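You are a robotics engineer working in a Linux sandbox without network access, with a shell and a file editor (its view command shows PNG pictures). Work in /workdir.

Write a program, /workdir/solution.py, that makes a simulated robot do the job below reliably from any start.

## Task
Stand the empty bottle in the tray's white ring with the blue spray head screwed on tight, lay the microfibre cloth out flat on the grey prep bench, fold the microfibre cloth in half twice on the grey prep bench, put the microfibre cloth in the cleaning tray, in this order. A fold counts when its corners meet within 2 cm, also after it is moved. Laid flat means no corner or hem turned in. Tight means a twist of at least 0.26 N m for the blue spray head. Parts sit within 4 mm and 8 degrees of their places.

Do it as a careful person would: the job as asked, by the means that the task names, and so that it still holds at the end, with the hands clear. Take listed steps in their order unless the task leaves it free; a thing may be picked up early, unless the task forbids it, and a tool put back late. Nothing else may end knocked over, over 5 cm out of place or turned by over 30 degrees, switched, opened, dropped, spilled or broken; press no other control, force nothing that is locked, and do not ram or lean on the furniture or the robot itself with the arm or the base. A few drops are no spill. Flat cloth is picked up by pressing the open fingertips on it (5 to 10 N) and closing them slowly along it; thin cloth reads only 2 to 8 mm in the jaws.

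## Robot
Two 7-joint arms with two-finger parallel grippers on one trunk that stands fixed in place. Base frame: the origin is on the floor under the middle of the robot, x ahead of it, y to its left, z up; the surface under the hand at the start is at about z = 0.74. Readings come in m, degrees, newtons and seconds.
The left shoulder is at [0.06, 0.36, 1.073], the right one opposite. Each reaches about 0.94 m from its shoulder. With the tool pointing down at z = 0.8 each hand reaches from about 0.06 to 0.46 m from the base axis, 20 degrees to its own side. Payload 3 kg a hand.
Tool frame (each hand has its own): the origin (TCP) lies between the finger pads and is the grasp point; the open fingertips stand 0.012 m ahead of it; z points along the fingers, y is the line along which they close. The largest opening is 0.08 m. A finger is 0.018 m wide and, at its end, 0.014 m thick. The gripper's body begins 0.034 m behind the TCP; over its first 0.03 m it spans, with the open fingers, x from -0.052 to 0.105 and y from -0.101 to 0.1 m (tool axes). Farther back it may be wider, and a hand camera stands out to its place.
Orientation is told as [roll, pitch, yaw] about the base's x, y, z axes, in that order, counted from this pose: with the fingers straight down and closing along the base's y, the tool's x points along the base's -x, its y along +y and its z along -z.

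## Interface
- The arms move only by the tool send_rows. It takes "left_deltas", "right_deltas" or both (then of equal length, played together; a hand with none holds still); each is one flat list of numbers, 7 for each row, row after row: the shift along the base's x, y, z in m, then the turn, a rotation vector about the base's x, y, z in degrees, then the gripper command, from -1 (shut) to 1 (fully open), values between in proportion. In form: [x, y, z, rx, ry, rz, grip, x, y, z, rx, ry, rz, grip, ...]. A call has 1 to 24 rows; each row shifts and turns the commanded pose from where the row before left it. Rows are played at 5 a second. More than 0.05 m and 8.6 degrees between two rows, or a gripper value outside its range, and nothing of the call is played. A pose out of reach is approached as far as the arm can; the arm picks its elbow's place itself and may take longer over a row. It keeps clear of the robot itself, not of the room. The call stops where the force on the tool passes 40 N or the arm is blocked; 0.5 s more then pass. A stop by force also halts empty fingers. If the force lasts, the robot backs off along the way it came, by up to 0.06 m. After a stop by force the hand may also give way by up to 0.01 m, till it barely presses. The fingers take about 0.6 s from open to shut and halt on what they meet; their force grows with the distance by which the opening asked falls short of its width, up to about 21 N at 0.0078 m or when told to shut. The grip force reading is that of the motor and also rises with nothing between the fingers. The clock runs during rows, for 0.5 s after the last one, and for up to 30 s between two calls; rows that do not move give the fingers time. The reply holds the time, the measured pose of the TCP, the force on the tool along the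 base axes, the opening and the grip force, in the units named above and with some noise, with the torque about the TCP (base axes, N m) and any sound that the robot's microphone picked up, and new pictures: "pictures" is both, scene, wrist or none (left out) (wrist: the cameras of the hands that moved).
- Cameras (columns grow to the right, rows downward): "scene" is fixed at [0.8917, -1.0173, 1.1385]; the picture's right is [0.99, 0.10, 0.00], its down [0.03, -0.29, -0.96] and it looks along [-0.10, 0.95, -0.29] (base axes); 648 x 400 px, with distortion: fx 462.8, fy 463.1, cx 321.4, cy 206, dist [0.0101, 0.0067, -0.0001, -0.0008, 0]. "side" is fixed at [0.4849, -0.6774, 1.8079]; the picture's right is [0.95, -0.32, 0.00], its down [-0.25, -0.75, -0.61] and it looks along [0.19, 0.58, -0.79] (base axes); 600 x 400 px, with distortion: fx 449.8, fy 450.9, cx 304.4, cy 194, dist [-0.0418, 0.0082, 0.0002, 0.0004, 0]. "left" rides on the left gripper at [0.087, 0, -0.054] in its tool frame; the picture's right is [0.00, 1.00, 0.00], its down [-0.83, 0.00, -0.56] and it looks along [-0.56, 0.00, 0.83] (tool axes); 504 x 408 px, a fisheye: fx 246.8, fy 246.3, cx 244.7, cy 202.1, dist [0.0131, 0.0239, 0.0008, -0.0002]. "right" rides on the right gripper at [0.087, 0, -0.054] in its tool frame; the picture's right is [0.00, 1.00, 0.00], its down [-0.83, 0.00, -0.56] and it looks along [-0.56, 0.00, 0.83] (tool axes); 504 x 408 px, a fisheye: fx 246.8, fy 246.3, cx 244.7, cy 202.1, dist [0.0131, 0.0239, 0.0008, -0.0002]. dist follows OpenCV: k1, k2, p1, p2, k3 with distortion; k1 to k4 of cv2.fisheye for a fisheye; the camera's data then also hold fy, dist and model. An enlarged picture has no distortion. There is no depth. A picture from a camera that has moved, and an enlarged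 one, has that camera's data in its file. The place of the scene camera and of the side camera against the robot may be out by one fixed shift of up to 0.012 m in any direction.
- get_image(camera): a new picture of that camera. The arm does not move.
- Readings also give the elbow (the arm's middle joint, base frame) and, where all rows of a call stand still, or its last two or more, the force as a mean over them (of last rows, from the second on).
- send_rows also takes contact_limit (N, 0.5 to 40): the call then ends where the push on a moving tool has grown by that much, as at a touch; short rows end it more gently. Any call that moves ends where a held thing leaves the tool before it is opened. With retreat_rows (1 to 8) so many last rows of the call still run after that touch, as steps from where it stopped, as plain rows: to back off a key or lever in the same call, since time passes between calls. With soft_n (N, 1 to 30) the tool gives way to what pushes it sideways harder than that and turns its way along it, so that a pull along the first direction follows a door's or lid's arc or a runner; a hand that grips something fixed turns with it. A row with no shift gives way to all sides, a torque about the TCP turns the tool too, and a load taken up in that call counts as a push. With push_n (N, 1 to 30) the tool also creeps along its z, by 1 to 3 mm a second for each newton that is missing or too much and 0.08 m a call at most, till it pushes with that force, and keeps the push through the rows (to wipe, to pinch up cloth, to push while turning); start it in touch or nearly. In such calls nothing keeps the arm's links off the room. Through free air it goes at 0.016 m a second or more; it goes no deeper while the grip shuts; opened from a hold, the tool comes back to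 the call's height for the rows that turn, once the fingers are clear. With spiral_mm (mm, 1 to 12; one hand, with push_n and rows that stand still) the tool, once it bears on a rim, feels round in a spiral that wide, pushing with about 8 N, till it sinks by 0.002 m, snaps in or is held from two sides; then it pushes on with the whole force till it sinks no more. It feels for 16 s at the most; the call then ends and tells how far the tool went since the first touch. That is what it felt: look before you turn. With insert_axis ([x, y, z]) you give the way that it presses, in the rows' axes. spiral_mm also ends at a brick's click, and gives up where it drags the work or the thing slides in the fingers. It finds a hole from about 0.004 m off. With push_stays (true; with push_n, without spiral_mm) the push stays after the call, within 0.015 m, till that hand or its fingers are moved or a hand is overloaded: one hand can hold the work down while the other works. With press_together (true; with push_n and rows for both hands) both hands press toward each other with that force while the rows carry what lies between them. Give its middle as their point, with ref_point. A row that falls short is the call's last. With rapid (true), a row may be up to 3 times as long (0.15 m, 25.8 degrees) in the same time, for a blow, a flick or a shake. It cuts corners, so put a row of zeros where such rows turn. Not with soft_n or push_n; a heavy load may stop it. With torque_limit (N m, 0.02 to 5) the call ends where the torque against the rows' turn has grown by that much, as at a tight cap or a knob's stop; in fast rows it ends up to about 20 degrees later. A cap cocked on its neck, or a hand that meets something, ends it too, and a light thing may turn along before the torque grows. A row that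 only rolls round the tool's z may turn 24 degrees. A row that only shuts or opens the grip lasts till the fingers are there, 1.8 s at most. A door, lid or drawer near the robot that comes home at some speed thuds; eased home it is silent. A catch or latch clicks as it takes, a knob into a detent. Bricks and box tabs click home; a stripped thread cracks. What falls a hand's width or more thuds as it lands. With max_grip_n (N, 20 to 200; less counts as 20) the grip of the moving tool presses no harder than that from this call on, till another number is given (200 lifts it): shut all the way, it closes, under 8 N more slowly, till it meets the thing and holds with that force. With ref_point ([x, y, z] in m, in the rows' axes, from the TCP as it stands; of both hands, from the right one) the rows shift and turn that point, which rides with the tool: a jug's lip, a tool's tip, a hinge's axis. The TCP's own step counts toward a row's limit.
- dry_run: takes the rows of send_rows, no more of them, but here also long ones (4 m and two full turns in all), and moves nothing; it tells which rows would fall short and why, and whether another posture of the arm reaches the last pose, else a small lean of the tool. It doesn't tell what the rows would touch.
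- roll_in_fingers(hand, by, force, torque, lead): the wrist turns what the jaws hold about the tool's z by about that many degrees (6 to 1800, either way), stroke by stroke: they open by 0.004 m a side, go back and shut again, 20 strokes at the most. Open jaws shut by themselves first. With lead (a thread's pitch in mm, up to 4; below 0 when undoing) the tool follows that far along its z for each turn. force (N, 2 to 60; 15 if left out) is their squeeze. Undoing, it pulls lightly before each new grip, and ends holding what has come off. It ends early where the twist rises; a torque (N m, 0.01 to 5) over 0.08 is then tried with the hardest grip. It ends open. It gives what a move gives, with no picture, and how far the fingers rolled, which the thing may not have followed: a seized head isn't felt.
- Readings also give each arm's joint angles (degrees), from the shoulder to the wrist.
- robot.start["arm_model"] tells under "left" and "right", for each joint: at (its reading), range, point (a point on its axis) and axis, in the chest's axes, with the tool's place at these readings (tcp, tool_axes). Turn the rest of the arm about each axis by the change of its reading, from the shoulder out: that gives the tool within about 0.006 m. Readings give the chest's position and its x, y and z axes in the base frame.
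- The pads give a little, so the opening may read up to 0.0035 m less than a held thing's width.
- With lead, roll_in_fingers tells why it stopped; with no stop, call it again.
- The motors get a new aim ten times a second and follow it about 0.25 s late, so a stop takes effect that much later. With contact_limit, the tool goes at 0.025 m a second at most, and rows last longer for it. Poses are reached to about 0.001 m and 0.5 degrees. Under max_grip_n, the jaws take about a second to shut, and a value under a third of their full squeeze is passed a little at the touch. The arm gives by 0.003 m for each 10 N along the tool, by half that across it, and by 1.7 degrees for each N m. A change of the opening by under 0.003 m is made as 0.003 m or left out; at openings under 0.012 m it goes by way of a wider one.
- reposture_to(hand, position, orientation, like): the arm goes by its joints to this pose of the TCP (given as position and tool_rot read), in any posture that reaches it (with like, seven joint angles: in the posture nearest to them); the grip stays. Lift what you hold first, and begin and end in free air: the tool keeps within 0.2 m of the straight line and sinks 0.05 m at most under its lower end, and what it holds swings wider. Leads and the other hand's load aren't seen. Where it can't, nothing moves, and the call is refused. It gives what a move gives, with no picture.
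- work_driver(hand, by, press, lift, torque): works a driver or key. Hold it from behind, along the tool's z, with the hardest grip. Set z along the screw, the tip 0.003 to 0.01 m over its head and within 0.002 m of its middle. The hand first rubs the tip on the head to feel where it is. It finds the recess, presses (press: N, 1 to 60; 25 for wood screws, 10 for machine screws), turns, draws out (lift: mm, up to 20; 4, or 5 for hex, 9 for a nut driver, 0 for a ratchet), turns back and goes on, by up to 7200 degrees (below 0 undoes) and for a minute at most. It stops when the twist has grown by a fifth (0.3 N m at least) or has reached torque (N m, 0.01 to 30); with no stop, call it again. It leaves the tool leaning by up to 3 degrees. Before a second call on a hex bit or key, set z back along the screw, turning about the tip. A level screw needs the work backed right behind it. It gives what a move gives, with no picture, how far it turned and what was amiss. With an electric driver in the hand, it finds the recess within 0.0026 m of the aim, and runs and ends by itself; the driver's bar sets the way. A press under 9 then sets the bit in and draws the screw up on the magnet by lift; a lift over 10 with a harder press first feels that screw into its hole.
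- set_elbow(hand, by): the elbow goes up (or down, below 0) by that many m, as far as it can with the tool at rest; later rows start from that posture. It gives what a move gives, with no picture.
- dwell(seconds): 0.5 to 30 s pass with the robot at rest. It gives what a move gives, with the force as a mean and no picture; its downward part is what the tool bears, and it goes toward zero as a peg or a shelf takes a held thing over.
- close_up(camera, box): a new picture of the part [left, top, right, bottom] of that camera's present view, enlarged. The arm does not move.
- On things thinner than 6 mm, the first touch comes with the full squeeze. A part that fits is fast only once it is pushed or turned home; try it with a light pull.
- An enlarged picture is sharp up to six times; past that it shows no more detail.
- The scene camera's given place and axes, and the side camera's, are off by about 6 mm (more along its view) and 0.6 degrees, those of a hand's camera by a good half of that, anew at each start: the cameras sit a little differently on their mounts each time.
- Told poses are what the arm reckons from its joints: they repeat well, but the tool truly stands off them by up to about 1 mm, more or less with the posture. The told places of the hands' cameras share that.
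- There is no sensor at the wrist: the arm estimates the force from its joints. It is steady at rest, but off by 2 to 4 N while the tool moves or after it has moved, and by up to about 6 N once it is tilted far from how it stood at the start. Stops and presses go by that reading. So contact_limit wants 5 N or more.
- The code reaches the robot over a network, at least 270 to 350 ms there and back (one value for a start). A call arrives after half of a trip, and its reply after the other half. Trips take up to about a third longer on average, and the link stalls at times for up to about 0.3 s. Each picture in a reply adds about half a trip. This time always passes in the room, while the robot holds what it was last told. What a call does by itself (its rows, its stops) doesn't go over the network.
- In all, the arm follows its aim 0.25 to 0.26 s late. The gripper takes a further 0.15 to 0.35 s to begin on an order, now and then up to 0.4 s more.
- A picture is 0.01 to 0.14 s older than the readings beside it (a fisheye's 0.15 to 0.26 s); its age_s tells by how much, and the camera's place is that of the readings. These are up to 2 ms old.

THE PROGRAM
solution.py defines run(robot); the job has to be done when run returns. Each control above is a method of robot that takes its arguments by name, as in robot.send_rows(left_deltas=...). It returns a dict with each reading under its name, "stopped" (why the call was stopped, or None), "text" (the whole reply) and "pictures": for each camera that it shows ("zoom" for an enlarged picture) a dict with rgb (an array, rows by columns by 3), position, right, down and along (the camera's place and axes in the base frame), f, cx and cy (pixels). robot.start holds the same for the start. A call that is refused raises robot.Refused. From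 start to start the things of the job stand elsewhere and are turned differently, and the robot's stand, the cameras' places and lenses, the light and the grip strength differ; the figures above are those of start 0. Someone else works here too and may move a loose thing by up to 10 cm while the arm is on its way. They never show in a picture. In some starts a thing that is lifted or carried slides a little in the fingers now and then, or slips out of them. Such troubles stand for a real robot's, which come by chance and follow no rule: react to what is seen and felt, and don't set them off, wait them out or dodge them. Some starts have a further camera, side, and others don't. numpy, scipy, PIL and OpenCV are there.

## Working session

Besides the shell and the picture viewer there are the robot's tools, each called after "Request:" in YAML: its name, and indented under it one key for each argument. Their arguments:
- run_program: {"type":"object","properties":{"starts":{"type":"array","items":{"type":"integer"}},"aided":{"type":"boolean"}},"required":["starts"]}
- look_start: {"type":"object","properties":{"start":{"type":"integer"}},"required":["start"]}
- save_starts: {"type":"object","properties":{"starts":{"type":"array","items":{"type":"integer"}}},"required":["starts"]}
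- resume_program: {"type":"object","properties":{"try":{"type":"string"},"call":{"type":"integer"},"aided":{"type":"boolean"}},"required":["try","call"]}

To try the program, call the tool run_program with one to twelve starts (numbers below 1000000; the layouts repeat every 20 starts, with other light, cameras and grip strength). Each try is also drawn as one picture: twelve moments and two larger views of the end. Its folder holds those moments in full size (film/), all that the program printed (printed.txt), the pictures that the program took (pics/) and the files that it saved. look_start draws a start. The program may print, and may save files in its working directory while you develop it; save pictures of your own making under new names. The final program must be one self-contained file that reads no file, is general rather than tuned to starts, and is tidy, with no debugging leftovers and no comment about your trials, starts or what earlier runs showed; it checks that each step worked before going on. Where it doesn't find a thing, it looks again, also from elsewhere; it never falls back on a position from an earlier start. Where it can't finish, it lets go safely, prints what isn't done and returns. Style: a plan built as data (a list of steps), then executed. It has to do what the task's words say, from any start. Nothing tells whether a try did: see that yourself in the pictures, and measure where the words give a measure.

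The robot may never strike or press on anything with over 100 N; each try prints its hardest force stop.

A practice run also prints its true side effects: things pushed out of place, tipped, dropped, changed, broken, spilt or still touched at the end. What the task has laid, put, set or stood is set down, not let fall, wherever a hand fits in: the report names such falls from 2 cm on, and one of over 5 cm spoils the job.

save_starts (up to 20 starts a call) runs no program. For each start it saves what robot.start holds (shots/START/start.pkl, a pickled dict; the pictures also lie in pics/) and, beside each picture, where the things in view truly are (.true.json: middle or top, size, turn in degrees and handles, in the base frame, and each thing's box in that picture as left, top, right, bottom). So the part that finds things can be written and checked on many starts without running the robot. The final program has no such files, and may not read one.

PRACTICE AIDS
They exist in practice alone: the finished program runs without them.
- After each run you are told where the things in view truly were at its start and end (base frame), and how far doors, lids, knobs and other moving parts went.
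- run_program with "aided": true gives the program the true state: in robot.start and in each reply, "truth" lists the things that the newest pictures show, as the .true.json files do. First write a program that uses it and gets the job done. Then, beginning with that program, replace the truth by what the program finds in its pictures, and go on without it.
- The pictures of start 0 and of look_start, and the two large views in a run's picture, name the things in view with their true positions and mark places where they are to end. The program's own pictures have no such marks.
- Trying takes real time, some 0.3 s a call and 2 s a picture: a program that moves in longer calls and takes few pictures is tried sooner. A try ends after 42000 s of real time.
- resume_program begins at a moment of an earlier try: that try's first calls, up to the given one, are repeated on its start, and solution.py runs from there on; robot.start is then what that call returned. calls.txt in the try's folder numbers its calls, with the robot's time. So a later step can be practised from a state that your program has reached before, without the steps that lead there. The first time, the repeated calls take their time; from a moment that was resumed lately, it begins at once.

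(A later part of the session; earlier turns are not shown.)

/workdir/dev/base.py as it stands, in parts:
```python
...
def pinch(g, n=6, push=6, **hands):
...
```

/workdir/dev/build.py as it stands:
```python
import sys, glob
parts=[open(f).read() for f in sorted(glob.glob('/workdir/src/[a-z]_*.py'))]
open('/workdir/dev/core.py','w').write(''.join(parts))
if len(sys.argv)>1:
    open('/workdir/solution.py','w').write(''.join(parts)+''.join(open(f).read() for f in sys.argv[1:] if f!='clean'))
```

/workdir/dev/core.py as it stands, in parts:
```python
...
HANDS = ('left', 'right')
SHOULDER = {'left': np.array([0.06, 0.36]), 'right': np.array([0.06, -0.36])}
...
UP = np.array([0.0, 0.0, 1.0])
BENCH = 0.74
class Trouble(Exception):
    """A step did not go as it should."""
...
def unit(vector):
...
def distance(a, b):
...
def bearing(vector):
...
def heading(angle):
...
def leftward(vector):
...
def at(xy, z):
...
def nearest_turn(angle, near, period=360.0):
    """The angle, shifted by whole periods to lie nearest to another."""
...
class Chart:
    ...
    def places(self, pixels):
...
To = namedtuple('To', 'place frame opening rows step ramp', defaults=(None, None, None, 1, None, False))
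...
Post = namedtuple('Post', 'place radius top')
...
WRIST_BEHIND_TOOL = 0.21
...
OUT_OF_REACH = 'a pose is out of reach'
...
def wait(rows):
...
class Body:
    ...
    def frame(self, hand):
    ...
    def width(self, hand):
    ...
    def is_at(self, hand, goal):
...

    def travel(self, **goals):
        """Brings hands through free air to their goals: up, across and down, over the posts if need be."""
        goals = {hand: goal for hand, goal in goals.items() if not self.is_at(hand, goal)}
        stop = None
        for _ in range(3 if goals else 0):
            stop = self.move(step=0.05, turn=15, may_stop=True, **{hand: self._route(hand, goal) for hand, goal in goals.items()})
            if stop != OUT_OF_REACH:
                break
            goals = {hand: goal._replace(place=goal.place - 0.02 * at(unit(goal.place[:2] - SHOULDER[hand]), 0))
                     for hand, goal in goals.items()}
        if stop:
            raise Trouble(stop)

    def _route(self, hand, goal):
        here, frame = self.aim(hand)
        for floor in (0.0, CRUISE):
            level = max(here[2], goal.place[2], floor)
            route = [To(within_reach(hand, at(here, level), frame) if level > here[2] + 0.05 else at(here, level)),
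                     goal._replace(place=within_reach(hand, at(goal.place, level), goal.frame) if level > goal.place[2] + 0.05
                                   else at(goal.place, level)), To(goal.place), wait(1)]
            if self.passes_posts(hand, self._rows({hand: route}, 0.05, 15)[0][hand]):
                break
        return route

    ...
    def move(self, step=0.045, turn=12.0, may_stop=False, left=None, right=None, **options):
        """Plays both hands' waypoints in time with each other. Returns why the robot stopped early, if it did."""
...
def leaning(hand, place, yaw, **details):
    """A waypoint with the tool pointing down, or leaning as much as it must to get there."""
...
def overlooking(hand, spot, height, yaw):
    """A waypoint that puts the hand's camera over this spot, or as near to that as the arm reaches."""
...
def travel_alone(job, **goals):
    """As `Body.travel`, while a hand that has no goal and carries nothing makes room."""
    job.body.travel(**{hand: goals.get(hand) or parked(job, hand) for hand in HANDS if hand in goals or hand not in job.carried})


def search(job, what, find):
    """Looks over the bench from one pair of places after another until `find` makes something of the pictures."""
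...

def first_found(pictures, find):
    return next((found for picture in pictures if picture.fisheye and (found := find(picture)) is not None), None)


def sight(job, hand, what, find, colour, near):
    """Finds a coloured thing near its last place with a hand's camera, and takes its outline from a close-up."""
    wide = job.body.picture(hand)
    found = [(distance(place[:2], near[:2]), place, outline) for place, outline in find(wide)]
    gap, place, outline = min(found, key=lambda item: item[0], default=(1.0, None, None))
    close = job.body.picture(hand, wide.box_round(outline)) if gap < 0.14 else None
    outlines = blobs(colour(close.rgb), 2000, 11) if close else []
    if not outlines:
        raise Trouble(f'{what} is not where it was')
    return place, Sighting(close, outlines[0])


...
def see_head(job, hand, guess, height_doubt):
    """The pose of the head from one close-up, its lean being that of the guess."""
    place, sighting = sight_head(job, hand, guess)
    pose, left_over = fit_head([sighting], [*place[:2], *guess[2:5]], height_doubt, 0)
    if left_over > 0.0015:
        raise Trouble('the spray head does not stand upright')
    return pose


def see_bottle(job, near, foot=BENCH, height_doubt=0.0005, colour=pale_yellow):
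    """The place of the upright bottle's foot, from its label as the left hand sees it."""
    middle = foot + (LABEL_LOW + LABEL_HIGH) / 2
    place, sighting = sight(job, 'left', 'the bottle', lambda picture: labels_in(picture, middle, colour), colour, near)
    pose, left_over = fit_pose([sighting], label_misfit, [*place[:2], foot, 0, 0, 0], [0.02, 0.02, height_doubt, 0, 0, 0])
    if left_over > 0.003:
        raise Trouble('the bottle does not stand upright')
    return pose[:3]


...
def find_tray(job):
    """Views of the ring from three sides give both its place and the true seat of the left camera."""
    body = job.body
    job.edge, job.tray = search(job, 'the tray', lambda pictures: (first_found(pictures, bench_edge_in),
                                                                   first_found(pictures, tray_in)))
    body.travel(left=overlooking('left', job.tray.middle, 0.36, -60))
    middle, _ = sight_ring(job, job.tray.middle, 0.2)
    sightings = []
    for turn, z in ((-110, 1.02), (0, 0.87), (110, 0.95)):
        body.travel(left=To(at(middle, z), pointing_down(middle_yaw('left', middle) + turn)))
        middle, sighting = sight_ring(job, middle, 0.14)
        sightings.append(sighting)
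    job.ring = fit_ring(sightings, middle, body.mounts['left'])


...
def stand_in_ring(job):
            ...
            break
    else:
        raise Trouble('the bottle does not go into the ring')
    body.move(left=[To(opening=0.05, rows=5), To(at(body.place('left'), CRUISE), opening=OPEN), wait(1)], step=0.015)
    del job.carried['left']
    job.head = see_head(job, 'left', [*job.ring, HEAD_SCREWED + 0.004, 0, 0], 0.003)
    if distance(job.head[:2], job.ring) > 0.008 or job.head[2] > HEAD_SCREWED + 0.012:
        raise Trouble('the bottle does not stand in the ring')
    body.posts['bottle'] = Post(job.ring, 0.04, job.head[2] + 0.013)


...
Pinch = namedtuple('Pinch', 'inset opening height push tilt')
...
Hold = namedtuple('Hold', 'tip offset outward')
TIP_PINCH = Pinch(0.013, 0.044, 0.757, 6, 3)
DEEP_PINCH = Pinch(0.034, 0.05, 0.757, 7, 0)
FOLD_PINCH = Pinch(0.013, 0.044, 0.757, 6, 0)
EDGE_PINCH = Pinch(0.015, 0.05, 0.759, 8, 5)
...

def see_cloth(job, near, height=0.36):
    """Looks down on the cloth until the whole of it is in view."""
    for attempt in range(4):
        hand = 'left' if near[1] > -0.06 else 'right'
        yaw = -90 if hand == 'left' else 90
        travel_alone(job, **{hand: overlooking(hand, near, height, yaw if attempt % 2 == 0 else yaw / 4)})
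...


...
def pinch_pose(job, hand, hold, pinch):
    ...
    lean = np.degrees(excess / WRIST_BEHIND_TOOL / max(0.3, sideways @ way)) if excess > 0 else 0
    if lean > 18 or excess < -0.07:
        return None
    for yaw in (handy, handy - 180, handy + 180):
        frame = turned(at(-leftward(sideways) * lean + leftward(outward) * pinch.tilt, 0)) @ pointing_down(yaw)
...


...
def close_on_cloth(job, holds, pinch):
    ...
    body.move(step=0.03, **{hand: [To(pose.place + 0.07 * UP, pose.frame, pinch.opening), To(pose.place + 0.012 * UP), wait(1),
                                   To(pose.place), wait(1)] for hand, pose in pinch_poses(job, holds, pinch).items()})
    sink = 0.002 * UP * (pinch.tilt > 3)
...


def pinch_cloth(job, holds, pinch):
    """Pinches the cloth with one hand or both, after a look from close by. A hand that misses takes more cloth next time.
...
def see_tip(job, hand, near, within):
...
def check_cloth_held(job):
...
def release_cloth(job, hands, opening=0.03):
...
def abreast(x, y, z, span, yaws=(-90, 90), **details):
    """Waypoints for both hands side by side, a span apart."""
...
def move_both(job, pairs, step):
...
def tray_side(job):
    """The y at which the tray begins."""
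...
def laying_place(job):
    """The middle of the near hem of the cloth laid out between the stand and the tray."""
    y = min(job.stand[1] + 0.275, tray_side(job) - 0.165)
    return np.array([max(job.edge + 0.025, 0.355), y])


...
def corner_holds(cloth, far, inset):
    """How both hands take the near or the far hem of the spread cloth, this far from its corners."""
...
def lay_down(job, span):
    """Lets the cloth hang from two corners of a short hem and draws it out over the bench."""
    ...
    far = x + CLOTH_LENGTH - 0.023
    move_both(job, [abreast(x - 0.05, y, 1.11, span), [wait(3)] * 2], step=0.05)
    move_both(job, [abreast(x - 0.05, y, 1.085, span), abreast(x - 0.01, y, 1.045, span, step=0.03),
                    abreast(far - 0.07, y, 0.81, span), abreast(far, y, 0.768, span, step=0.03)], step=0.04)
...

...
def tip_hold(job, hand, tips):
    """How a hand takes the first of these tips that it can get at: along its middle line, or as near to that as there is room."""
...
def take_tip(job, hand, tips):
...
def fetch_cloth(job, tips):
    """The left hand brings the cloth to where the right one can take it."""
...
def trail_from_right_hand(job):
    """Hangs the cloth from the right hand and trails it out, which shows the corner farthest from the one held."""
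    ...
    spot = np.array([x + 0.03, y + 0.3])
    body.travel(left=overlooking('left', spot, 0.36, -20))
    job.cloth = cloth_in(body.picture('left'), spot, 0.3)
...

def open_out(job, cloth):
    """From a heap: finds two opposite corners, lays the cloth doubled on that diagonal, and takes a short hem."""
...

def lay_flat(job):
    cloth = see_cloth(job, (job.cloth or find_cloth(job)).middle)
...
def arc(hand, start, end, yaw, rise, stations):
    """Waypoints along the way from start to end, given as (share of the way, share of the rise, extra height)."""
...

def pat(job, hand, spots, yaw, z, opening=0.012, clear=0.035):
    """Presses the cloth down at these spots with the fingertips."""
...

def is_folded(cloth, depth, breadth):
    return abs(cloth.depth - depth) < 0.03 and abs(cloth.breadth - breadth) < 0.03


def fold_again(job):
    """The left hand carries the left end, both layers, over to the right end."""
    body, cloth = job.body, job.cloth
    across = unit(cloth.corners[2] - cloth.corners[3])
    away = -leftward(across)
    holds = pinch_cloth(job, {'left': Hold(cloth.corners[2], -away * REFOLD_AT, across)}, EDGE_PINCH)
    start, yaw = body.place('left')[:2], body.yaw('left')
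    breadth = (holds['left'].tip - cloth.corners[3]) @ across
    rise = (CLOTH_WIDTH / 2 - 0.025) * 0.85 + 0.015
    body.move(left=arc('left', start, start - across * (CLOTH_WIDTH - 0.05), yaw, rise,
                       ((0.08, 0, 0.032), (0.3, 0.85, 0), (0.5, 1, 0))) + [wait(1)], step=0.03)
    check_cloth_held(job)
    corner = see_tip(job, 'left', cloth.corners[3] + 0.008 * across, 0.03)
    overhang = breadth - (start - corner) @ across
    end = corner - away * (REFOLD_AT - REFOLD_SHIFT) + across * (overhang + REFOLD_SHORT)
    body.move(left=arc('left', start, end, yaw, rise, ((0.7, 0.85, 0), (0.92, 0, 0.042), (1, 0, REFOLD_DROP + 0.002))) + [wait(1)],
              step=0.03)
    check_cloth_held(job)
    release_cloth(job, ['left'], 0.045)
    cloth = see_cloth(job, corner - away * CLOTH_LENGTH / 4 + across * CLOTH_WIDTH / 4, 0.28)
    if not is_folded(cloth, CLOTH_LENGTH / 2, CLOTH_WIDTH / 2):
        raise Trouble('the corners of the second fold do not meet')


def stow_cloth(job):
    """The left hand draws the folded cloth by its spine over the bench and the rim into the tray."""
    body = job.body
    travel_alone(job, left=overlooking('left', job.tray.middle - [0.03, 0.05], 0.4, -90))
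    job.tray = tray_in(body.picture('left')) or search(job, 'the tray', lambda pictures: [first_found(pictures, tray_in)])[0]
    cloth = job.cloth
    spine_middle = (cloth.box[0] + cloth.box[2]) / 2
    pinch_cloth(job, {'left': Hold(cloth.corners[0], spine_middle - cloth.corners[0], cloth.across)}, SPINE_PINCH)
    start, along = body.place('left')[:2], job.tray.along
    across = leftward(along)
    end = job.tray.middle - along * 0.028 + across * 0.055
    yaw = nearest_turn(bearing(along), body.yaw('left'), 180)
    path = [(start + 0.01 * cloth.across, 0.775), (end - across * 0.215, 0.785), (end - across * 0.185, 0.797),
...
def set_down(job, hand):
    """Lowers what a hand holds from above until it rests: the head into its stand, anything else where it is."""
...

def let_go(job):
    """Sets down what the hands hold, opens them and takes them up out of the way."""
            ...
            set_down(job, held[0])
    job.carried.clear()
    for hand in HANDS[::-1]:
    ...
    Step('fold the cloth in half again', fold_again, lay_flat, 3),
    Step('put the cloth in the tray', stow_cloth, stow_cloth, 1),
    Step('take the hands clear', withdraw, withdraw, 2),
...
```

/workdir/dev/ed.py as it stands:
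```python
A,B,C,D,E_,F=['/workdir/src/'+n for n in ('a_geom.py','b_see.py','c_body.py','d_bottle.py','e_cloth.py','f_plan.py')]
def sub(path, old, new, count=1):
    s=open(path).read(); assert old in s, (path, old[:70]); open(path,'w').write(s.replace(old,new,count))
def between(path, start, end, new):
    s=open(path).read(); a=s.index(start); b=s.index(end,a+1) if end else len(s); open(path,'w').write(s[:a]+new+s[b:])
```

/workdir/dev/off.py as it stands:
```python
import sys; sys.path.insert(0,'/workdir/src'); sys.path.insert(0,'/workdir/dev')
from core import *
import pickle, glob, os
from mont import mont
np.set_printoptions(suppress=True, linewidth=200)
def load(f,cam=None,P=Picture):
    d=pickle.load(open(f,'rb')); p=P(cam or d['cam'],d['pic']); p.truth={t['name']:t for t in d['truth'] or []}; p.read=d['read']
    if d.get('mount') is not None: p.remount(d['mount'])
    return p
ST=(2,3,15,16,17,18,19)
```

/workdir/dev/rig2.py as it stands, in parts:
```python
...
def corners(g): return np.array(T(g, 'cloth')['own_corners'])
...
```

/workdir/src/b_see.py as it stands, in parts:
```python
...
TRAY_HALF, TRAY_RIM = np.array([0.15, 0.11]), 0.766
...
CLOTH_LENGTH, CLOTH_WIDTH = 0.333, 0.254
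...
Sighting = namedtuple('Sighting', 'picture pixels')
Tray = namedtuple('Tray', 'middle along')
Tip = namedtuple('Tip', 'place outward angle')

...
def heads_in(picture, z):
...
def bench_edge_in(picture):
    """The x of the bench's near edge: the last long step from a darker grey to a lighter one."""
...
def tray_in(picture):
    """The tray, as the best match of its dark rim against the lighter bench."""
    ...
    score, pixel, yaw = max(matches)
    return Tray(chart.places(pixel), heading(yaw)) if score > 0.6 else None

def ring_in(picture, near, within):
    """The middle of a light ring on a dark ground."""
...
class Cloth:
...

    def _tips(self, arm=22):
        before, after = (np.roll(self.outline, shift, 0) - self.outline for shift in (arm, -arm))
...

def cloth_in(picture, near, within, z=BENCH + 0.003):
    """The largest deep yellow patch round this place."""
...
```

View /workdir/view/m.png

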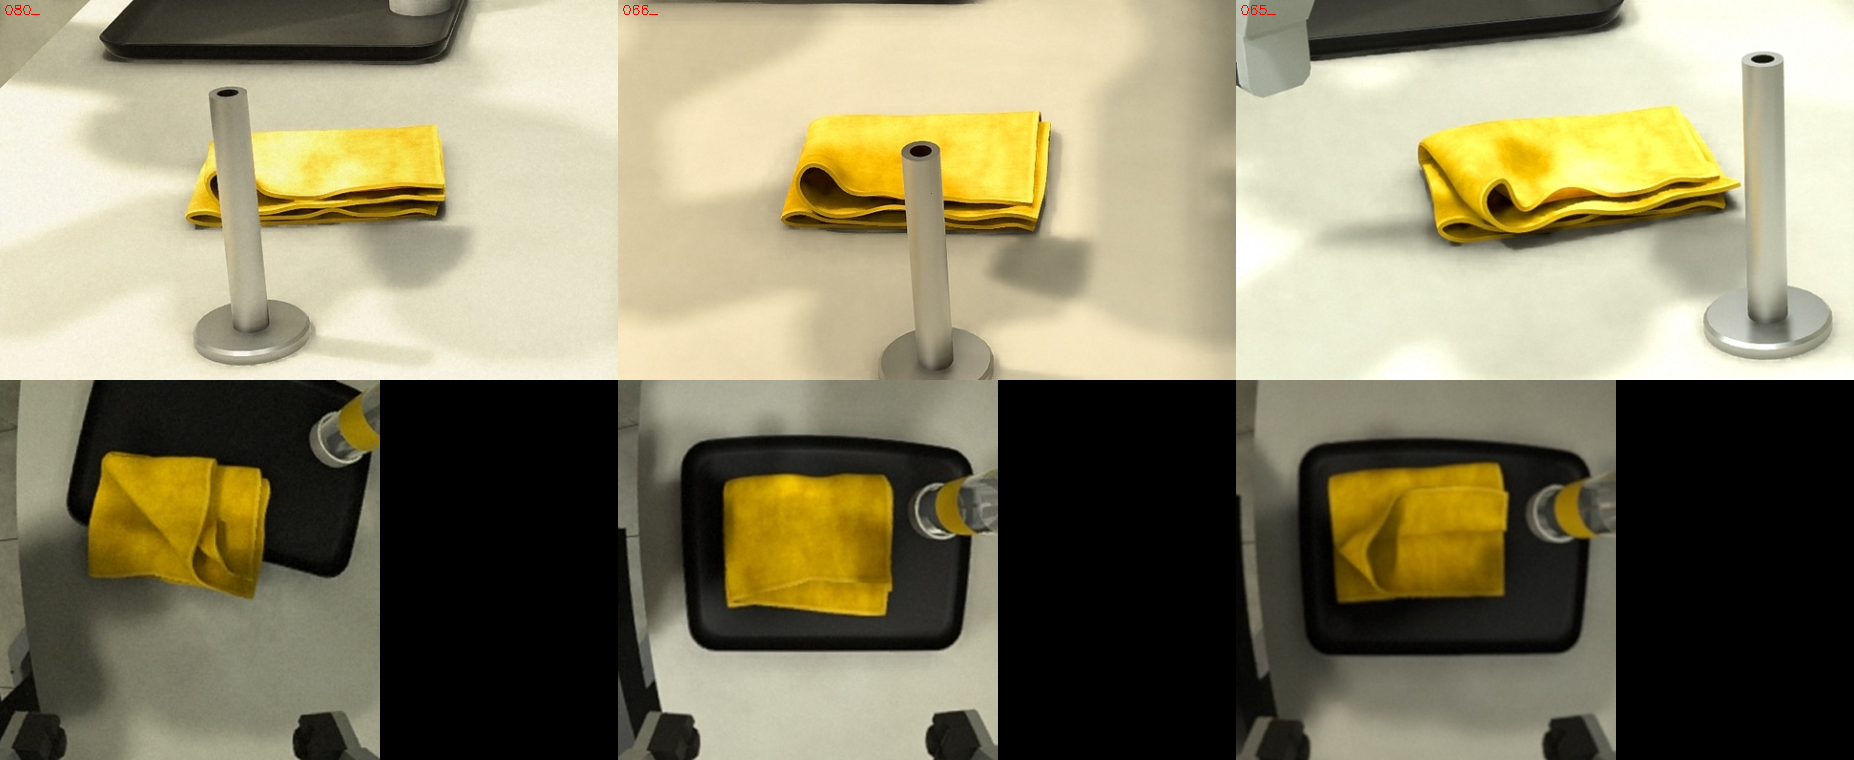

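```bash
cd /workdir; python - <<'E'
import glob,pickle
last=None
for f in sorted(glob.glob('runs/030_start124/[0-9]*.pkl')):
    d=pickle.load(open(f,'rb')); t=[x for x in d['truth'] if x['name']=='cleaning tray']
    if t and (t[0]['centre'],t[0]['yaw'])!=last: last=(t[0]['centre'],t[0]['yaw']); print(f[-28:],d['read']['time'],last)
print(t)
E
ls runs/030_start124/film; tail -12 runs/030_start124/calls.txt | cut -c1-200; grep -n "tray" runs/030_start12[0-9]/printed.txt | head
```

```text
/030_start124/001_search.pkl 2.6 ([0.475, 0.46, 0.753], -90.0)
0_start124/100_see_cloth.pkl 630.4 ([0.497, 0.562, 0.753], -102.0)
[{'name': 'cleaning tray', 'centre': [0.497, 0.562, 0.753], 'size': [0.22, 0.3, 0.026], 'yaw': -102.0, 'tilt': 0, 'foot_top_z': [0.74, 0.766]}]
00_0s.png
01_22s.png
02_56s.png
03_82s.png
04_128s.png
05_163s.png
06_226s.png
07_286s.png
08_372s.png
09_459s.png
10_583s.png
11_634s.png
261 604.2 s close_up
262 607.8 s send_rows
263 608.2 s get_image
264 612.3 s send_rows
265 612.7 s get_image
266 615.2 s send_rows
267 618.7 s send_rows
268 623.1 s send_rows
269 627.1 s send_rows
270 630.4 s send_rows
271 630.8 s get_image
272 633.9 s send_rows
```

```bash
cd /workdir; cat > /tmp/e2.py <<'EOF'
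import sys; sys.path.insert(0,'/workdir/dev')
from ed import *
sub(D, "if left_over > 0.0015:\n        raise Trouble('the spray head does not stand upright')", "if left_over > 0.003:\n        raise Trouble('the spray head does not stand upright')")
# tray
sub(B, "Tray = namedtuple('Tray', 'middle along')", "Tray = namedtuple('Tray', 'middle along score')")
sub(B, "return Tray(chart.places(pixel), heading(yaw)) if", "return Tray(chart.places(pixel), heading(yaw), score) if")
between(D, "def first_found", "def sight(", '''def bench_edge_among(pictures):
    found = [edge for picture in pictures if picture.fisheye and (edge := bench_edge_in(picture))]
    return np.median(found) if found else None


def tray_among(pictures):
    return max(filter(None, (tray_in(picture) for picture in pictures if picture.fisheye)), key=lambda tray: tray.score, default=None)


def see_tray(job):
    """Looks down on the tray, and on the bottle if that stands in it. Returns the picture."""
    for _ in range(3):
        near = job.tray.middle
        travel_alone(job, left=overlooking('left', near - [0.02, 0.03], 0.4, -80))
        picture = job.body.picture('left')
        job.tray = tray_in(picture) or search(job, 'the tray', lambda pictures: [tray_among(pictures)])[0]
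        if distance(job.tray.middle, near) < 0.04:
            break
    else:
        raise Trouble('the tray does not stay in its place')
    if bottle := job.body.posts.get('bottle'):
        heads = [place[:2] for place, _ in heads_in(picture, bottle.top - 0.013) if distance(place[:2], job.tray.middle) < 0.17]
        if not heads:
            raise Trouble('the bottle does not stand in the tray')
        job.body.posts['bottle'] = bottle._replace(place=heads[0])
    return picture


''')
between(D, "    job.edge, job.tray = search(job, 'the tray'", "    sightings = []", '''    job.edge, job.tray = search(job, 'the tray', lambda pictures: (bench_edge_among(pictures), tray_among(pictures)))
    middle = ring_in(see_tray(job), job.tray.middle, 0.2)
    if middle is None:
        raise Trouble('the ring is not to be seen')
''')
sub(D, "    body.posts['bottle'] = Post(job.ring, 0.04, job.head[2] + 0.013)", "    body.posts['bottle'] = Post(job.ring, 0.04, job.head[2] + 0.013)\n    see_tray(job)")
sub(D, '''    job.body.travel(**{hand: goals.get(hand) or''', '''    for hand in HANDS:
        job.body.raise_elbow(hand)
    job.body.travel(**{hand: goals.get(hand) or''')
# body
between(C, "    def travel(self", "    def _route", '''    def raise_elbow(self, hand):
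        """Brings an elbow that has swung aside, where it may be in the other arm's way, back over its arm."""
        wrist = self.place(hand) - WRIST_BEHIND_TOOL * self.frame(hand)[:, 2]
        aside = (self.readings[hand + '_elbow'][:2] - SHOULDER[hand]) @ leftward(unit(wrist[:2] - SHOULDER[hand]))
        if abs(aside) > 0.1:
            with suppress(self.robot.Refused):
                self.readings.update(self.robot.set_elbow(hand=hand, by=0.25))

    def travel(self, **goals):
        """Brings hands through free air to their goals, or near them where an arm gets no farther."""
        def go(hands):
            routes = {hand: self._route(hand, goals[hand]) for hand in hands if not self.is_at(hand, goals[hand])}
            return routes and self.move(step=0.05, turn=15, may_stop=True, **routes)

        stop = go(goals)
        for _ in range(3):
            if stop != OUT_OF_REACH:
                break
            for hand in sorted(goals, key=lambda hand: -abs(goals[hand].place[1])):
                self.raise_elbow(hand)
                if stop := go([hand]):
                    offset = goals[hand].place[:2] - SHOULDER[hand]
                    goals[hand] = goals[hand]._replace(place=goals[hand].place + at(unit(offset), 0) * 0.02 * np.sign(0.5 - np.linalg.norm(offset)))
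                    break
        if stop:
            raise Trouble(stop)

''')
sub(C, '''    def _route(self, hand, goal):
''', '''    def _route(self, hand, goal):
        """Up, across and down, over the posts if need be."""
''')
# cloth
between(E_, "FOLD_PINCH = Pinch", "def see_cloth", '''EDGE_PINCH = Pinch(0.012, 0.046, 0.759, 8, 5)
SPINE_PINCH = Pinch(0.015, 0.06, 0.762, 8, 5)
LOOK_HEIGHT = 0.87
CORNER_INSET = 0.012
FOLD_AT, FOLD_SHORT = 0.028, 0.004
REFOLD_AT, REFOLD_SHORT, REFOLD_SHIFT = 0.07, 0.014, 0.005
STOW_HEIGHT = 0.82


''')
sub(E_, '''    if lean > 18 or excess < -0.07:
        return None
''', '''    if lean > 18 or excess < -0.04 or place[0] < job.edge + 0.01:
        return None
    place[2] += 0.025 * np.sin(np.radians(pinch.tilt)) + 0.008 * np.sin(np.radians(lean))
''')
sub(E_, "To(pose.place), wait(1)] for hand, pose in pinch_poses", "To(pose.place, rows=3), wait(1)] for hand, pose in pinch_poses")
sub(E_, "max(job.edge + 0.025, 0.355)", "max(job.edge + 0.025, 0.37)")
sub(E_, '''    move_both(job, [abreast(x - 0.05, y, 1.11, span), [wait(3)] * 2], step=0.05)
''', '''    slack = min(distance(job.body.place('left'), job.body.place('right')), span)
    move_both(job, [abreast(x - 0.05, y, 1.11, slack), [wait(1)] * 2], step=0.05)
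    if job.body.move(contact_limit=8, may_stop=True, **dict(zip(HANDS, abreast(x - 0.05, y, 1.11, span)))):
        span = slack
''')
between(E_, "def open_out", "def lay_flat", '''def find_diagonal(job, tips):
    """Takes one tip after another in the right hand until the opposite corner shows, and takes that in the left."""
    for attempt in range(9):
        if tips:
            take_tip(job, 'right', tips)
        tips = trail_from_right_hand(job)
        reach = distance(tips[0].place, job.body.place('right')[:2]) if tips else 0
        if reach > 0.36 and tip_hold(job, 'left', tips[:1]):
            return take_tip(job, 'left', tips[:1])
        if tip_hold(job, 'right', tips) and (tips[0].angle < 85 or reach < 0.3 or attempt % 2):
            release_cloth(job, ['right'])
            tips = tips[attempt % 3 // 2:] + tips
        else:
            tips = []
    raise Trouble('the cloth does not hang open')


def lay_doubled(job):
    """Lays the cloth down doubled on the diagonal between the hands, its other two corners pointing away from the robot."""
    body = job.body
    yaws = [nearest_turn(0, body.yaw(hand), 180) for hand in HANDS]
    start = (body.place('left') + body.place('right')) / 2
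    x, y = min(max(job.edge + 0.04, 0.34), job.stand[0] - 0.21), min(job.stand[1] + 0.19, tray_side(job) - 0.235)
    move_both(job, [abreast(start[0], start[1], 0.82, 0.36, yaws), abreast(start[0], (start[1] + y) / 2, 1.0, 0.38, yaws),
                    abreast(x + 0.21, y, 0.99, 0.38, yaws), [wait(2)] * 2], step=0.05)
    move_both(job, [abreast(x + dx, y, z, 0.38, yaws) for dx, z in ((0.2, 0.95), (0.09, 0.83), (0, 0.77))], step=0.035)


def take_short_hem(job):
    """Of the doubled cloth, takes a free corner that sticks out well, and with it its neighbour along the short hem."""
    body = job.body
    left_end, right_end = body.place('left')[:2], body.place('right')[:2]
    release_cloth(job, ['left'])
    spot = (left_end + right_end) / 2 + [0.12, -0.02]
    travel_alone(job, left=overlooking('left', spot, 0.36, -45))
    job.cloth = cloth_in(body.picture('left'), spot, 0.3)
    peaks = [tip for tip in (job.cloth.tips if job.cloth else []) if tip.wide_angle < 112 and tip.place[0] > spot[0] - 0.02]
    by_right, by_left = ([tip for tip in peaks if 0.17 < distance(tip.place, end) < 0.255] for end in (right_end, left_end))
    if by_right:
        take_tip(job, 'left', by_right)
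    elif by_left:
        outward = unit(left_end - (spot + by_left[0].place) / 2)
        pinch_cloth(job, {'left': Hold(left_end + 0.018 * outward, np.zeros(2), outward)}, TIP_PINCH)
        release_cloth(job, ['right'])
        take_tip(job, 'right', by_left)
    else:
        raise Trouble('no corner of the doubled cloth lies free')


def open_out(job, cloth):
    """From a heap to a short hem in both hands, by way of a diagonal, and from there flat on the bench."""
    body = job.body
    tips = sorted(cloth.tips, key=lambda tip: distance(tip.place, laying_place(job)) + tip.angle / 1500)
    if not tip_hold(job, 'right', tips):
        return fetch_cloth(job, tips)
    find_diagonal(job, tips)
    lay_doubled(job)
    take_short_hem(job)
    x, y = laying_place(job)
    inward = at(unit(body.place('right') - body.place('left')), 0) * 0.02
    span = min(distance(body.place('left'), body.place('right')), 0.2)
    move_both(job, [[To(body.place('left') + inward + 0.06 * UP), To(body.place('right') - inward + 0.05 * UP)],
                    abreast(x + 0.03, y - 0.06, 1.0, max(span, 0.19))], step=0.05)
    return lay_down(job, CLOTH_WIDTH - 0.026)


''')
sub(E_, "body.travel(left=overlooking('left', spot, 0.36, -20))", "travel_alone(job, left=overlooking('left', spot, 0.36, -20))")
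sub(B, "Tip = namedtuple('Tip', 'place outward angle')", "# A corner of an outline, with its angle close to the point and farther from it.\nTip = namedtuple('Tip', 'place outward angle wide_angle')")
between(B, "    def _tips(self", "def cloth_in", '''    def _bends(self, arm):
        """At each point of the outline, the middle line and the angle of the chords to the points this far along it."""
        before, after = (np.roll(self.outline, shift, 0) - self.outline for shift in (arm, -arm))
        before, after = (way / (np.linalg.norm(way, axis=1, keepdims=True) + 1e-9) for way in (before, after))
        return before + after, np.degrees(np.arccos(np.clip((before * after).sum(1), -1, 1)))

    def _tips(self):
        (inwards, angles), (_, wide_angles) = self._bends(22), self._bends(40)
        tips, outline = [], self.outline.astype(np.float32)
        for i in np.argsort(angles)[:np.count_nonzero(angles < 150)]:
            place, inward = self.outline[i], unit(inwards[i])
            if (all(distance(place, tip.place) > 0.02 for tip in tips)
                    and cv2.pointPolygonTest(outline, tuple(place + 0.005 * inward), False) > 0):
                tips.append(Tip(place, -inward, angles[i], wide_angles[i]))
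        return tips


''')
between(E_, "def pat(", None, '''def is_folded(cloth, depth, breadth):
    return abs(cloth.depth - depth) < 0.03 and abs(cloth.breadth - breadth) < 0.03


def fold_once(job):
    """Both hands carry the near hem over to the far one, whose corners are sighted again from the top of the arc."""
    body, cloth = job.body, job.cloth
    pinch_cloth(job, corner_holds(cloth, False, FOLD_AT), DEEP_PINCH)
    starts = {hand: body.place(hand)[:2] for hand in HANDS}
    yaws = {hand: body.yaw(hand) for hand in HANDS}
    far = dict(zip(HANDS, cloth.corners[2:]))
    rise = 0.108
    body.move(step=0.035, **{hand: arc(hand, starts[hand], starts[hand] + cloth.away * (CLOTH_LENGTH - 0.06), yaws[hand], rise,
                                       ((0.08, 0, 0.035), (0.3, 0.8, 0), (0.5, 1, 0))) + [wait(1)] for hand in HANDS})
    check_cloth_held(job)
    far = {hand: see_tip(job, hand, far[hand] - 0.015 * cloth.away, 0.035) for hand in HANDS}
    middle, across = (far['left'] + far['right']) / 2, unit(far['left'] - far['right'])
    away = -leftward(across)
    half_span = (starts['left'] - starts['right']) @ across / 2 + 0.001
    paths = {}
    for hand, side in zip(HANDS, (1, -1)):
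        overhang = CLOTH_LENGTH - (far[hand] - starts[hand]) @ away
        end = middle - away * (overhang + FOLD_SHORT) + across * side * half_span
        paths[hand] = arc(hand, starts[hand], end, nearest_turn(bearing(across), yaws[hand], 180), rise,
                          ((0.7, 0.8, 0), (0.92, 0, 0.035), (1, 0, 0.01))) + [wait(1)]
    body.move(step=0.035, **paths)
    check_cloth_held(job)
    release_cloth(job, HANDS, 0.025)
    if not is_folded(see_cloth(job, middle - away * CLOTH_LENGTH / 4, 0.3), CLOTH_LENGTH / 2, CLOTH_WIDTH):
        raise Trouble('the corners of the first fold do not meet')


def carry_left_end_over(job):
    body, cloth = job.body, job.cloth
    across = unit(cloth.corners[2] - cloth.corners[3])
    away = -leftward(across)
    holds = pinch_cloth(job, {'left': Hold(cloth.corners[2], -away * REFOLD_AT, across)}, EDGE_PINCH)
    start, yaw = body.place('left')[:2], body.yaw('left')
    breadth = (holds['left'].tip - cloth.corners[3]) @ across
    rise = 0.102
    body.move(left=arc('left', start, start - across * (CLOTH_WIDTH - 0.05), yaw, rise,
                       ((0.08, 0, 0.032), (0.3, 0.85, 0), (0.5, 1, 0))) + [wait(1)], step=0.03)
    check_cloth_held(job)
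    corner = see_tip(job, 'left', cloth.corners[3] + 0.008 * across, 0.03)
    overhang = breadth - (start - corner) @ across
    end = corner - away * (REFOLD_AT - REFOLD_SHIFT) + across * (overhang + REFOLD_SHORT)
    body.move(left=arc('left', start, end, yaw, rise, ((0.7, 0.85, 0), (0.92, 0, 0.042), (1, 0, 0.018))) + [wait(1)], step=0.03)
    check_cloth_held(job)
    release_cloth(job, ['left'], 0.045)
    return see_cloth(job, corner - away * CLOTH_LENGTH / 4 + across * CLOTH_WIDTH / 4, 0.28)


def pat_corners(job, floor):
    """Presses the four corners of the folded cloth down on each other with the fingertips."""
    cloth, z = job.cloth, floor + 0.0235
    above = leaning('left', at(cloth.box[3] + 0.025 * cloth.across - 0.032 * cloth.away, z + 0.05),
                    nearest_turn(bearing(cloth.across), -90, 180), opening=0.012)
    travel_alone(job, left=above)
    job.body.move(left=[To(at(above.place, z + 0.015)), To(at(above.place, z), rows=3), wait(2), above], may_stop=True)


def fold_again(job):
    """The left hand carries the left end over to the right one, and after it a layer that has stayed behind."""
    cloth = carry_left_end_over(job)
    if is_folded(cloth, CLOTH_LENGTH / 2, CLOTH_WIDTH):
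        cloth = carry_left_end_over(job)
    if not is_folded(cloth, CLOTH_LENGTH / 2, CLOTH_WIDTH / 2):
        raise Trouble('the corners of the second fold do not meet')
    pat_corners(job, BENCH)


def lies_in_tray(job):
    along = job.tray.along
    offsets = (job.cloth.outline - job.tray.middle) @ np.stack([along, leftward(along)], 1)
    return (np.abs(offsets) < TRAY_HALF - 0.004).all()


def draw_into_tray(job):
    """The left hand draws the folded cloth by its spine over the bench and the rim, and lays it beside the bottle."""
    body, cloth = job.body, job.cloth
    along, across = job.tray.along, leftward(job.tray.along)
    spine_middle = (cloth.box[0] + cloth.box[2]) / 2
    by_rim = (spine_middle - job.tray.middle) @ across > -TRAY_HALF[1] - 0.01
    pinch_cloth(job, {'left': Hold(cloth.corners[0], spine_middle - cloth.corners[0], cloth.across)},
                SPINE_PINCH._replace(height=SPINE_PINCH.height + 0.015 * by_rim))
    start = body.place('left')[:2]
    end = job.tray.middle - along * 0.028 + across * 0.058
    yaw = nearest_turn(bearing(along), body.yaw('left'), 180)
    path = [(start + 0.01 * cloth.across, body.place('left')[2] + 0.015), (end - across * 0.225, 0.79),
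            (end - across * 0.19, STOW_HEIGHT), (end - across * 0.045, STOW_HEIGHT), (end, 0.772)]
    if by_rim:
        del path[1:3]
    body.move(left=[leaning('left', at(place, z), yaw) for place, z in path] + [wait(1)], step=0.03)
    check_cloth_held(job)
    release_cloth(job, ['left'], 0.04)


def stow_cloth(job):
    near = job.cloth.middle
    see_tray(job)
    for _ in range(3):
        draw_into_tray(job)
        job.cloth = cloth_in(see_tray(job), job.tray.middle, 0.3) or see_cloth(job, near)
        if not is_folded(job.cloth, CLOTH_LENGTH / 2 + 0.01, CLOTH_WIDTH / 2 + 0.01):
            raise Trouble('the cloth has come undone')
        if lies_in_tray(job):
            return pat_corners(job, BENCH + 0.004)
    raise Trouble('the cloth does not come to lie within the tray')
''')
between(F, "def let_go", "    job.carried.clear()", '''def lower_cloth(job):
    """Lets hanging cloth down over the middle of the bench."""
    body = job.body
    middle = np.mean([body.place(hand) for hand in job.carried], axis=0)
    if middle[2] > 0.88:
        x, y = laying_place(job)
        ways = np.array([[x + 0.16, y - 0.04, middle[2]], [x + 0.1, y - 0.04, 0.78]]) - middle
    else:
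        ways = [min(0.78 - middle[2], 0) * UP]
    body.move(**{hand: [leaning(hand, body.place(hand) + way, body.yaw(hand)) for way in ways] for hand in job.carried})


def let_go(job):
    """Sets down what the hands hold, opens them and takes them up out of the way."""
    body = job.body
    with suppress(Trouble, body.robot.Refused):
        held = [hand for hand in job.carried if body.width(hand) > 0.001 and body.frame(hand)[2, 2] < -0.5]
        if held and job.carried[held[0]] == 'cloth':
            lower_cloth(job)
        elif held:
            set_down(job, held[0])
''')
sub(F, "stow_cloth, stow_cloth, 1)", "stow_cloth, lay_flat, 2)")
EOF
python /tmp/e2.py; python dev/build.py; cat > /tmp/t.py <<'E'
import sys,time; sys.path.insert(0,'/workdir/dev')
from off import *
for d in sorted(glob.glob('runs/030_start*')):
    out=[]; T=[t for f in sorted(glob.glob(d+'/0[01]*.pkl')) for t in pickle.load(open(f,'rb'))['truth'] if t['name']=='cleaning tray'][0]
    for f in sorted(glob.glob(d+'/00[1-4]*.pkl'))+sorted(glob.glob(d+'/*stow_cloth.pkl'))[:1]+sorted(glob.glob(d+'/*see_cloth.pkl'))[-1:]*(d[-3:] in('124','126','131')):
        P=load(f)
        if P.fisheye:
            t=tray_in(P); e=bench_edge_in(P); out.append((P.camera[0],None if t is None else (*np.round((t.middle-T['centre'][:2])*1000).astype(int).tolist(),round(bearing(t.along)),round(t.score,2)), e and round(1000*(e-T['centre'][0]+0.205))))
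    print(d[-3:],*out)
for s in (120,122,123,124,126,127,128,131,125,130):
    for f in sorted(glob.glob('runs/030_start%d/*open_out.pkl'%s))[:2 if s in(128,120) else 1]:
        P=load(f); h=np.array(P.read['right_position'][:2]); spot=h+[0.12,0.17]; c=cloth_in(P,spot,0.3)
        print(s,[(round(t.angle),round(t.wide_angle),round(1000*distance(t.place,h)),round(1000*distance(t.place,h+[0,.38]))) for t in c.tips if t.place[0]>spot[0]-0.02])
E
python /tmp/t.py
```

```text
120 ('r', (-5, -22, 0, 0.98), 0) ('l', (1, -1, 0, 1.37), 0)
121 ('r', (-2, -28, 0, 0.93), 2) ('l', (-5, -4, 0, 1.07), 0)
122 ('r', (-7, -18, 0, 0.81), -4) ('l', (2, -6, 0, 1.1), 0)
123 ('r', (-11, -21, 0, 0.83), -8) ('l', (-5, -3, -3, 0.96), -2)
124 ('r', (-3, -13, 0, 0.91), -6) ('l', (-9, -4, 0, 1.26), -10) ('l', (0, -1, 0, 1.14), None) ('l', (-351, -79, 3, 0.76), None)
125 ('r', (-16, -123, 54, 0.61), None) ('l', (-7, -3, 0, 1.2), -10)
126 ('r', (-4, -16, 3, 0.79), None) ('l', (-13, 5, 0, 1.25), -14) ('l', (-1, 2, -3, 1.12), -30) ('l', (2, 2, -3, 1.02), None)
127 ('r', (-2, -20, 0, 0.72), -2) ('l', (-5, -5, -3, 0.98), -6)
128 ('r', (-1, -19, 0, 0.83), None) ('l', (-4, -7, -3, 1.14), -2)
129 ('r', (-4, -8, 0, 0.96), None) ('l', (-1, -5, 0, 0.99), 0)
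130 ('r', (0, -5, 0, 1.14), -6) ('l', (-3, -5, 0, 1.15), -4)
131 ('r', (-7, -11, 0, 0.84), None) ('l', (-7, 1, 0, 1.23), -12) ('l', (-1, 1, 0, 1.01), -30) ('l', (-1, 1, -3, 0.95), None)
120 [(91, 91, 229, 305), (103, 111, 289, 188)]
120 [(98, 94, 311, 196), (102, 124, 196, 264)]
122 [(98, 95, 312, 229), (110, 136, 199, 278)]
123 [(95, 93, 225, 313), (99, 97, 292, 215)]
124 [(93, 92, 226, 310), (106, 125, 286, 160)]
126 [(94, 94, 224, 293), (102, 121, 275, 200)]
127 [(93, 92, 226, 309)]
128 [(98, 95, 192, 284), (122, 124, 306, 149), (146, 154, 252, 196)]
128 [(100, 98, 226, 307), (115, 141, 275, 183)]
131 [(94, 93, 227, 305), (108, 115, 284, 185)]
125 [(100, 97, 260, 196)]
130 [(105, 117, 252, 183)]
```

```bash
cd /workdir; cl(){ cut -c1-200 | sed 's/w79.[0-9]//g; s/w80.[0-9]//g; s/take_tip\///; s/lay_flat\///; s/open_out\///; s/pinch_cloth\///; s/; the commanded pose.*//; s/approached as far as the arm can//'; }; grep -v PIC runs/030_start130/log.txt | awk '/== lay/{f=1} f' | grep -v "see_tip\|close_on\|see_cloth/" | sed -n '12,50p' | cl
```

```text
245 open_out L(507 -30 1020) y-45  R(340 -154 768) y0 w2.4 (343 -154 31) (448 78 2) (347 242 9) (295 43 19) 0.46 top31
248 travel_alone L(430 78 867) y-94  R(340 -154 768) y0 w2.4 (343 -154 31) (448 78 2) (347 242 9) (296 43 19) 0.46 top31
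263 open_out L(386 160 997) y-89 w3.8 R(385 -38 999) y90 w2.4 (385 -34 261) (444 73 2) (380 279 108) (317 112 152) 0.22 top260
266 lay_down L(305 236 1107) y-91 w3.5 R(305 7 1108) y90 w2.4 (305 12 371) (318 132 92) (334 347 217) (254 178 259) 0.19 top371
270 lay_down L(666 236 765) y-89 w3.5 R(665 7 766) y89 w2.4 (665 12 29) (401 136 12) (531 350 21) (561 174 16) 0.74 top33
273 lay_down/release_cloth L(666 236 875) y-89 w24.5 R(665 7 876) y89 w25.2 (679 -32 14) (401 136 12) (530 350 13) (561 173 16) 0.76 top32
   > see_cloth d346 b264 s0.78 gaps(11 17 156 5) corners (526 356) (397 137) (677 257) (675 -35)
286 travel_alone L(532 340 867) y59  R(413 140 868) y59  (679 -32 14) (401 136 12) (530 350 13) (561 173 16) 0.76 top32
298 lay_by_hem L(540 339 759) y59 w8.8 R(421 144 755) y59 w4.6 (661 -26 16) (417 139 8) (543 347 8) (553 182 16) 0.71 top32
!! Trouble('a hand would strike the stand or the bottle')
299 let_go L(540 339 759) y59 w8.8 R(421 144 755) y59 w4.6 (661 -26 16) (417 139 8) (543 346 8) (553 182 16) 0.71 top32
303 let_go L(540 339 759) y59 w8.4 R(420 143 969) y59 w49.7 (661 -26 15) (393 152 10) (543 346 8) (553 182 16) 0.75 top32 right hand out of reach, : row 14 (row 14: the
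307 let_go L(539 339 998) y59 w50.4 R(421 143 969) y59 w49.7 (661 -26 15) (393 153 10) (526 360 7) (553 182 16) 0.77 top32
== lay
   > see_cloth d344 b266 s0.78 gaps(18 19 157 2) corners (522 364) (390 155) (667 265) (657 -28)
320 travel_alone L(526 347 867) y57  R(407 159 870) y57  (661 -26 15) (393 153 10) (526 360 7) (553 182 16) 0.77 top32
332 lay_by_hem L(531 345 758) y57 w7.3 R(413 161 755) y57 w4.6 (645 -20 15) (408 155 16) (536 355 8) (544 190 16) 0.73 top32
!! Trouble('a hand would strike the stand or the bottle')
333 let_go L(531 345 758) y57 w7.3 R(413 161 755) y57 w4.6 (645 -20 15) (408 155 16) (536 355 8) (544 190 16) 0.73 top32
336 let_go L(531 345 758) y57 w7.0 R(412 160 857) y57 w50.4 (645 -20 15) (384 164 11) (535 355 8) (544 190 16) 0.74 top32 right hand out of reach, : row 9 (row 9: the a
341 let_go L(530 346 999) y57 w50.0 R(412 160 857) y57 w50.4 (645 -20 15) (383 166 11) (519 368 10) (544 190 16) 0.76 top32
== lay
   > see_cloth d343 b263 s0.78 gaps(15 20 156 3) corners (516 373) (381 168) (660 270) (641 -22)
353 travel_alone L(518 357 869) y56  R(398 171 870) y56  (645 -20 15) (383 166 11) (519 368 10) (544 190 16) 0.76 top32
365 lay_by_hem L(527 356 758) y56 w8.0 R(403 173 755) y57 w7.3 (633 -17 15) (394 163 18) (528 360 10) (535 194 16) 0.72 top32
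!! Trouble('a hand would strike the stand or the bottle')
366 let_go L(527 356 758) y57 w8.0 R(403 173 755) y57 w7.3 (633 -17 15) (394 163 19) (528 361 10) (535 194 16) 0.72 top32
369 let_go L(527 356 758) y57 w7.7 R(403 172 852) y56 w50.0 (634 -17 15) (373 169 12) (528 361 10) (535 195 16) 0.75 top32 right hand out of reach, : row 9 (row 9: the 
373 let_go L(526 356 998) y56 w49.3 R(403 173 852) y56 w50.0 (634 -17 15) (372 172 12) (510 371 10) (535 194 16) 0.76 top32
== lay
   > see_cloth d342 b263 s0.78 gaps(16 17 156 2) corners (508 377) (369 174) (653 275) (631 -19)
386 travel_alone L(510 361 868) y55  R(385 177 870) y56  (634 -17 15) (372 172 12) (510 371 10) (535 194 16) 0.76 top32
!! Trouble('stopped in row 7 (left hand): the force on the tool passed its limit at 44 N (the readings are from after the stop)
392 let_go L(516 359 758) y55 w43.4 R(392 179 805) y55 w50.0 (634 -17 15) (372 173 12) (512 373 10) (536 195 16) 0.76 top32 right hand out of reach, : row 7 (row 7: the
396 let_go L(516 359 1000) y55 w49.3 R(392 179 805) y56 w50.0 (634 -17 15) (372 172 12) (512 372 9) (536 195 16) 0.76 top32 stops so far: 1, the hardest at 44 N
== lay
   > see_cloth d344 b265 s0.79 gaps(17 18 157 2) corners (510 381) (371 176) (655 281) (633 -16)
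406 travel_alone L(514 364 869) y56  R(387 179 870) y55  (634 -17 15) (372 172 12) (512 372 9) (536 195 16) 0.76 top32 stops so far: 1, the hardest at 44 N
419 lay_by_hem L(521 359 759) y56 w3.8 R(392 179 755) y55 w7.7 (621 -13 14) (382 169 17) (524 363 10) (526 200 16) 0.73 top32 stops so far: 1, the hardest at 44 N
```

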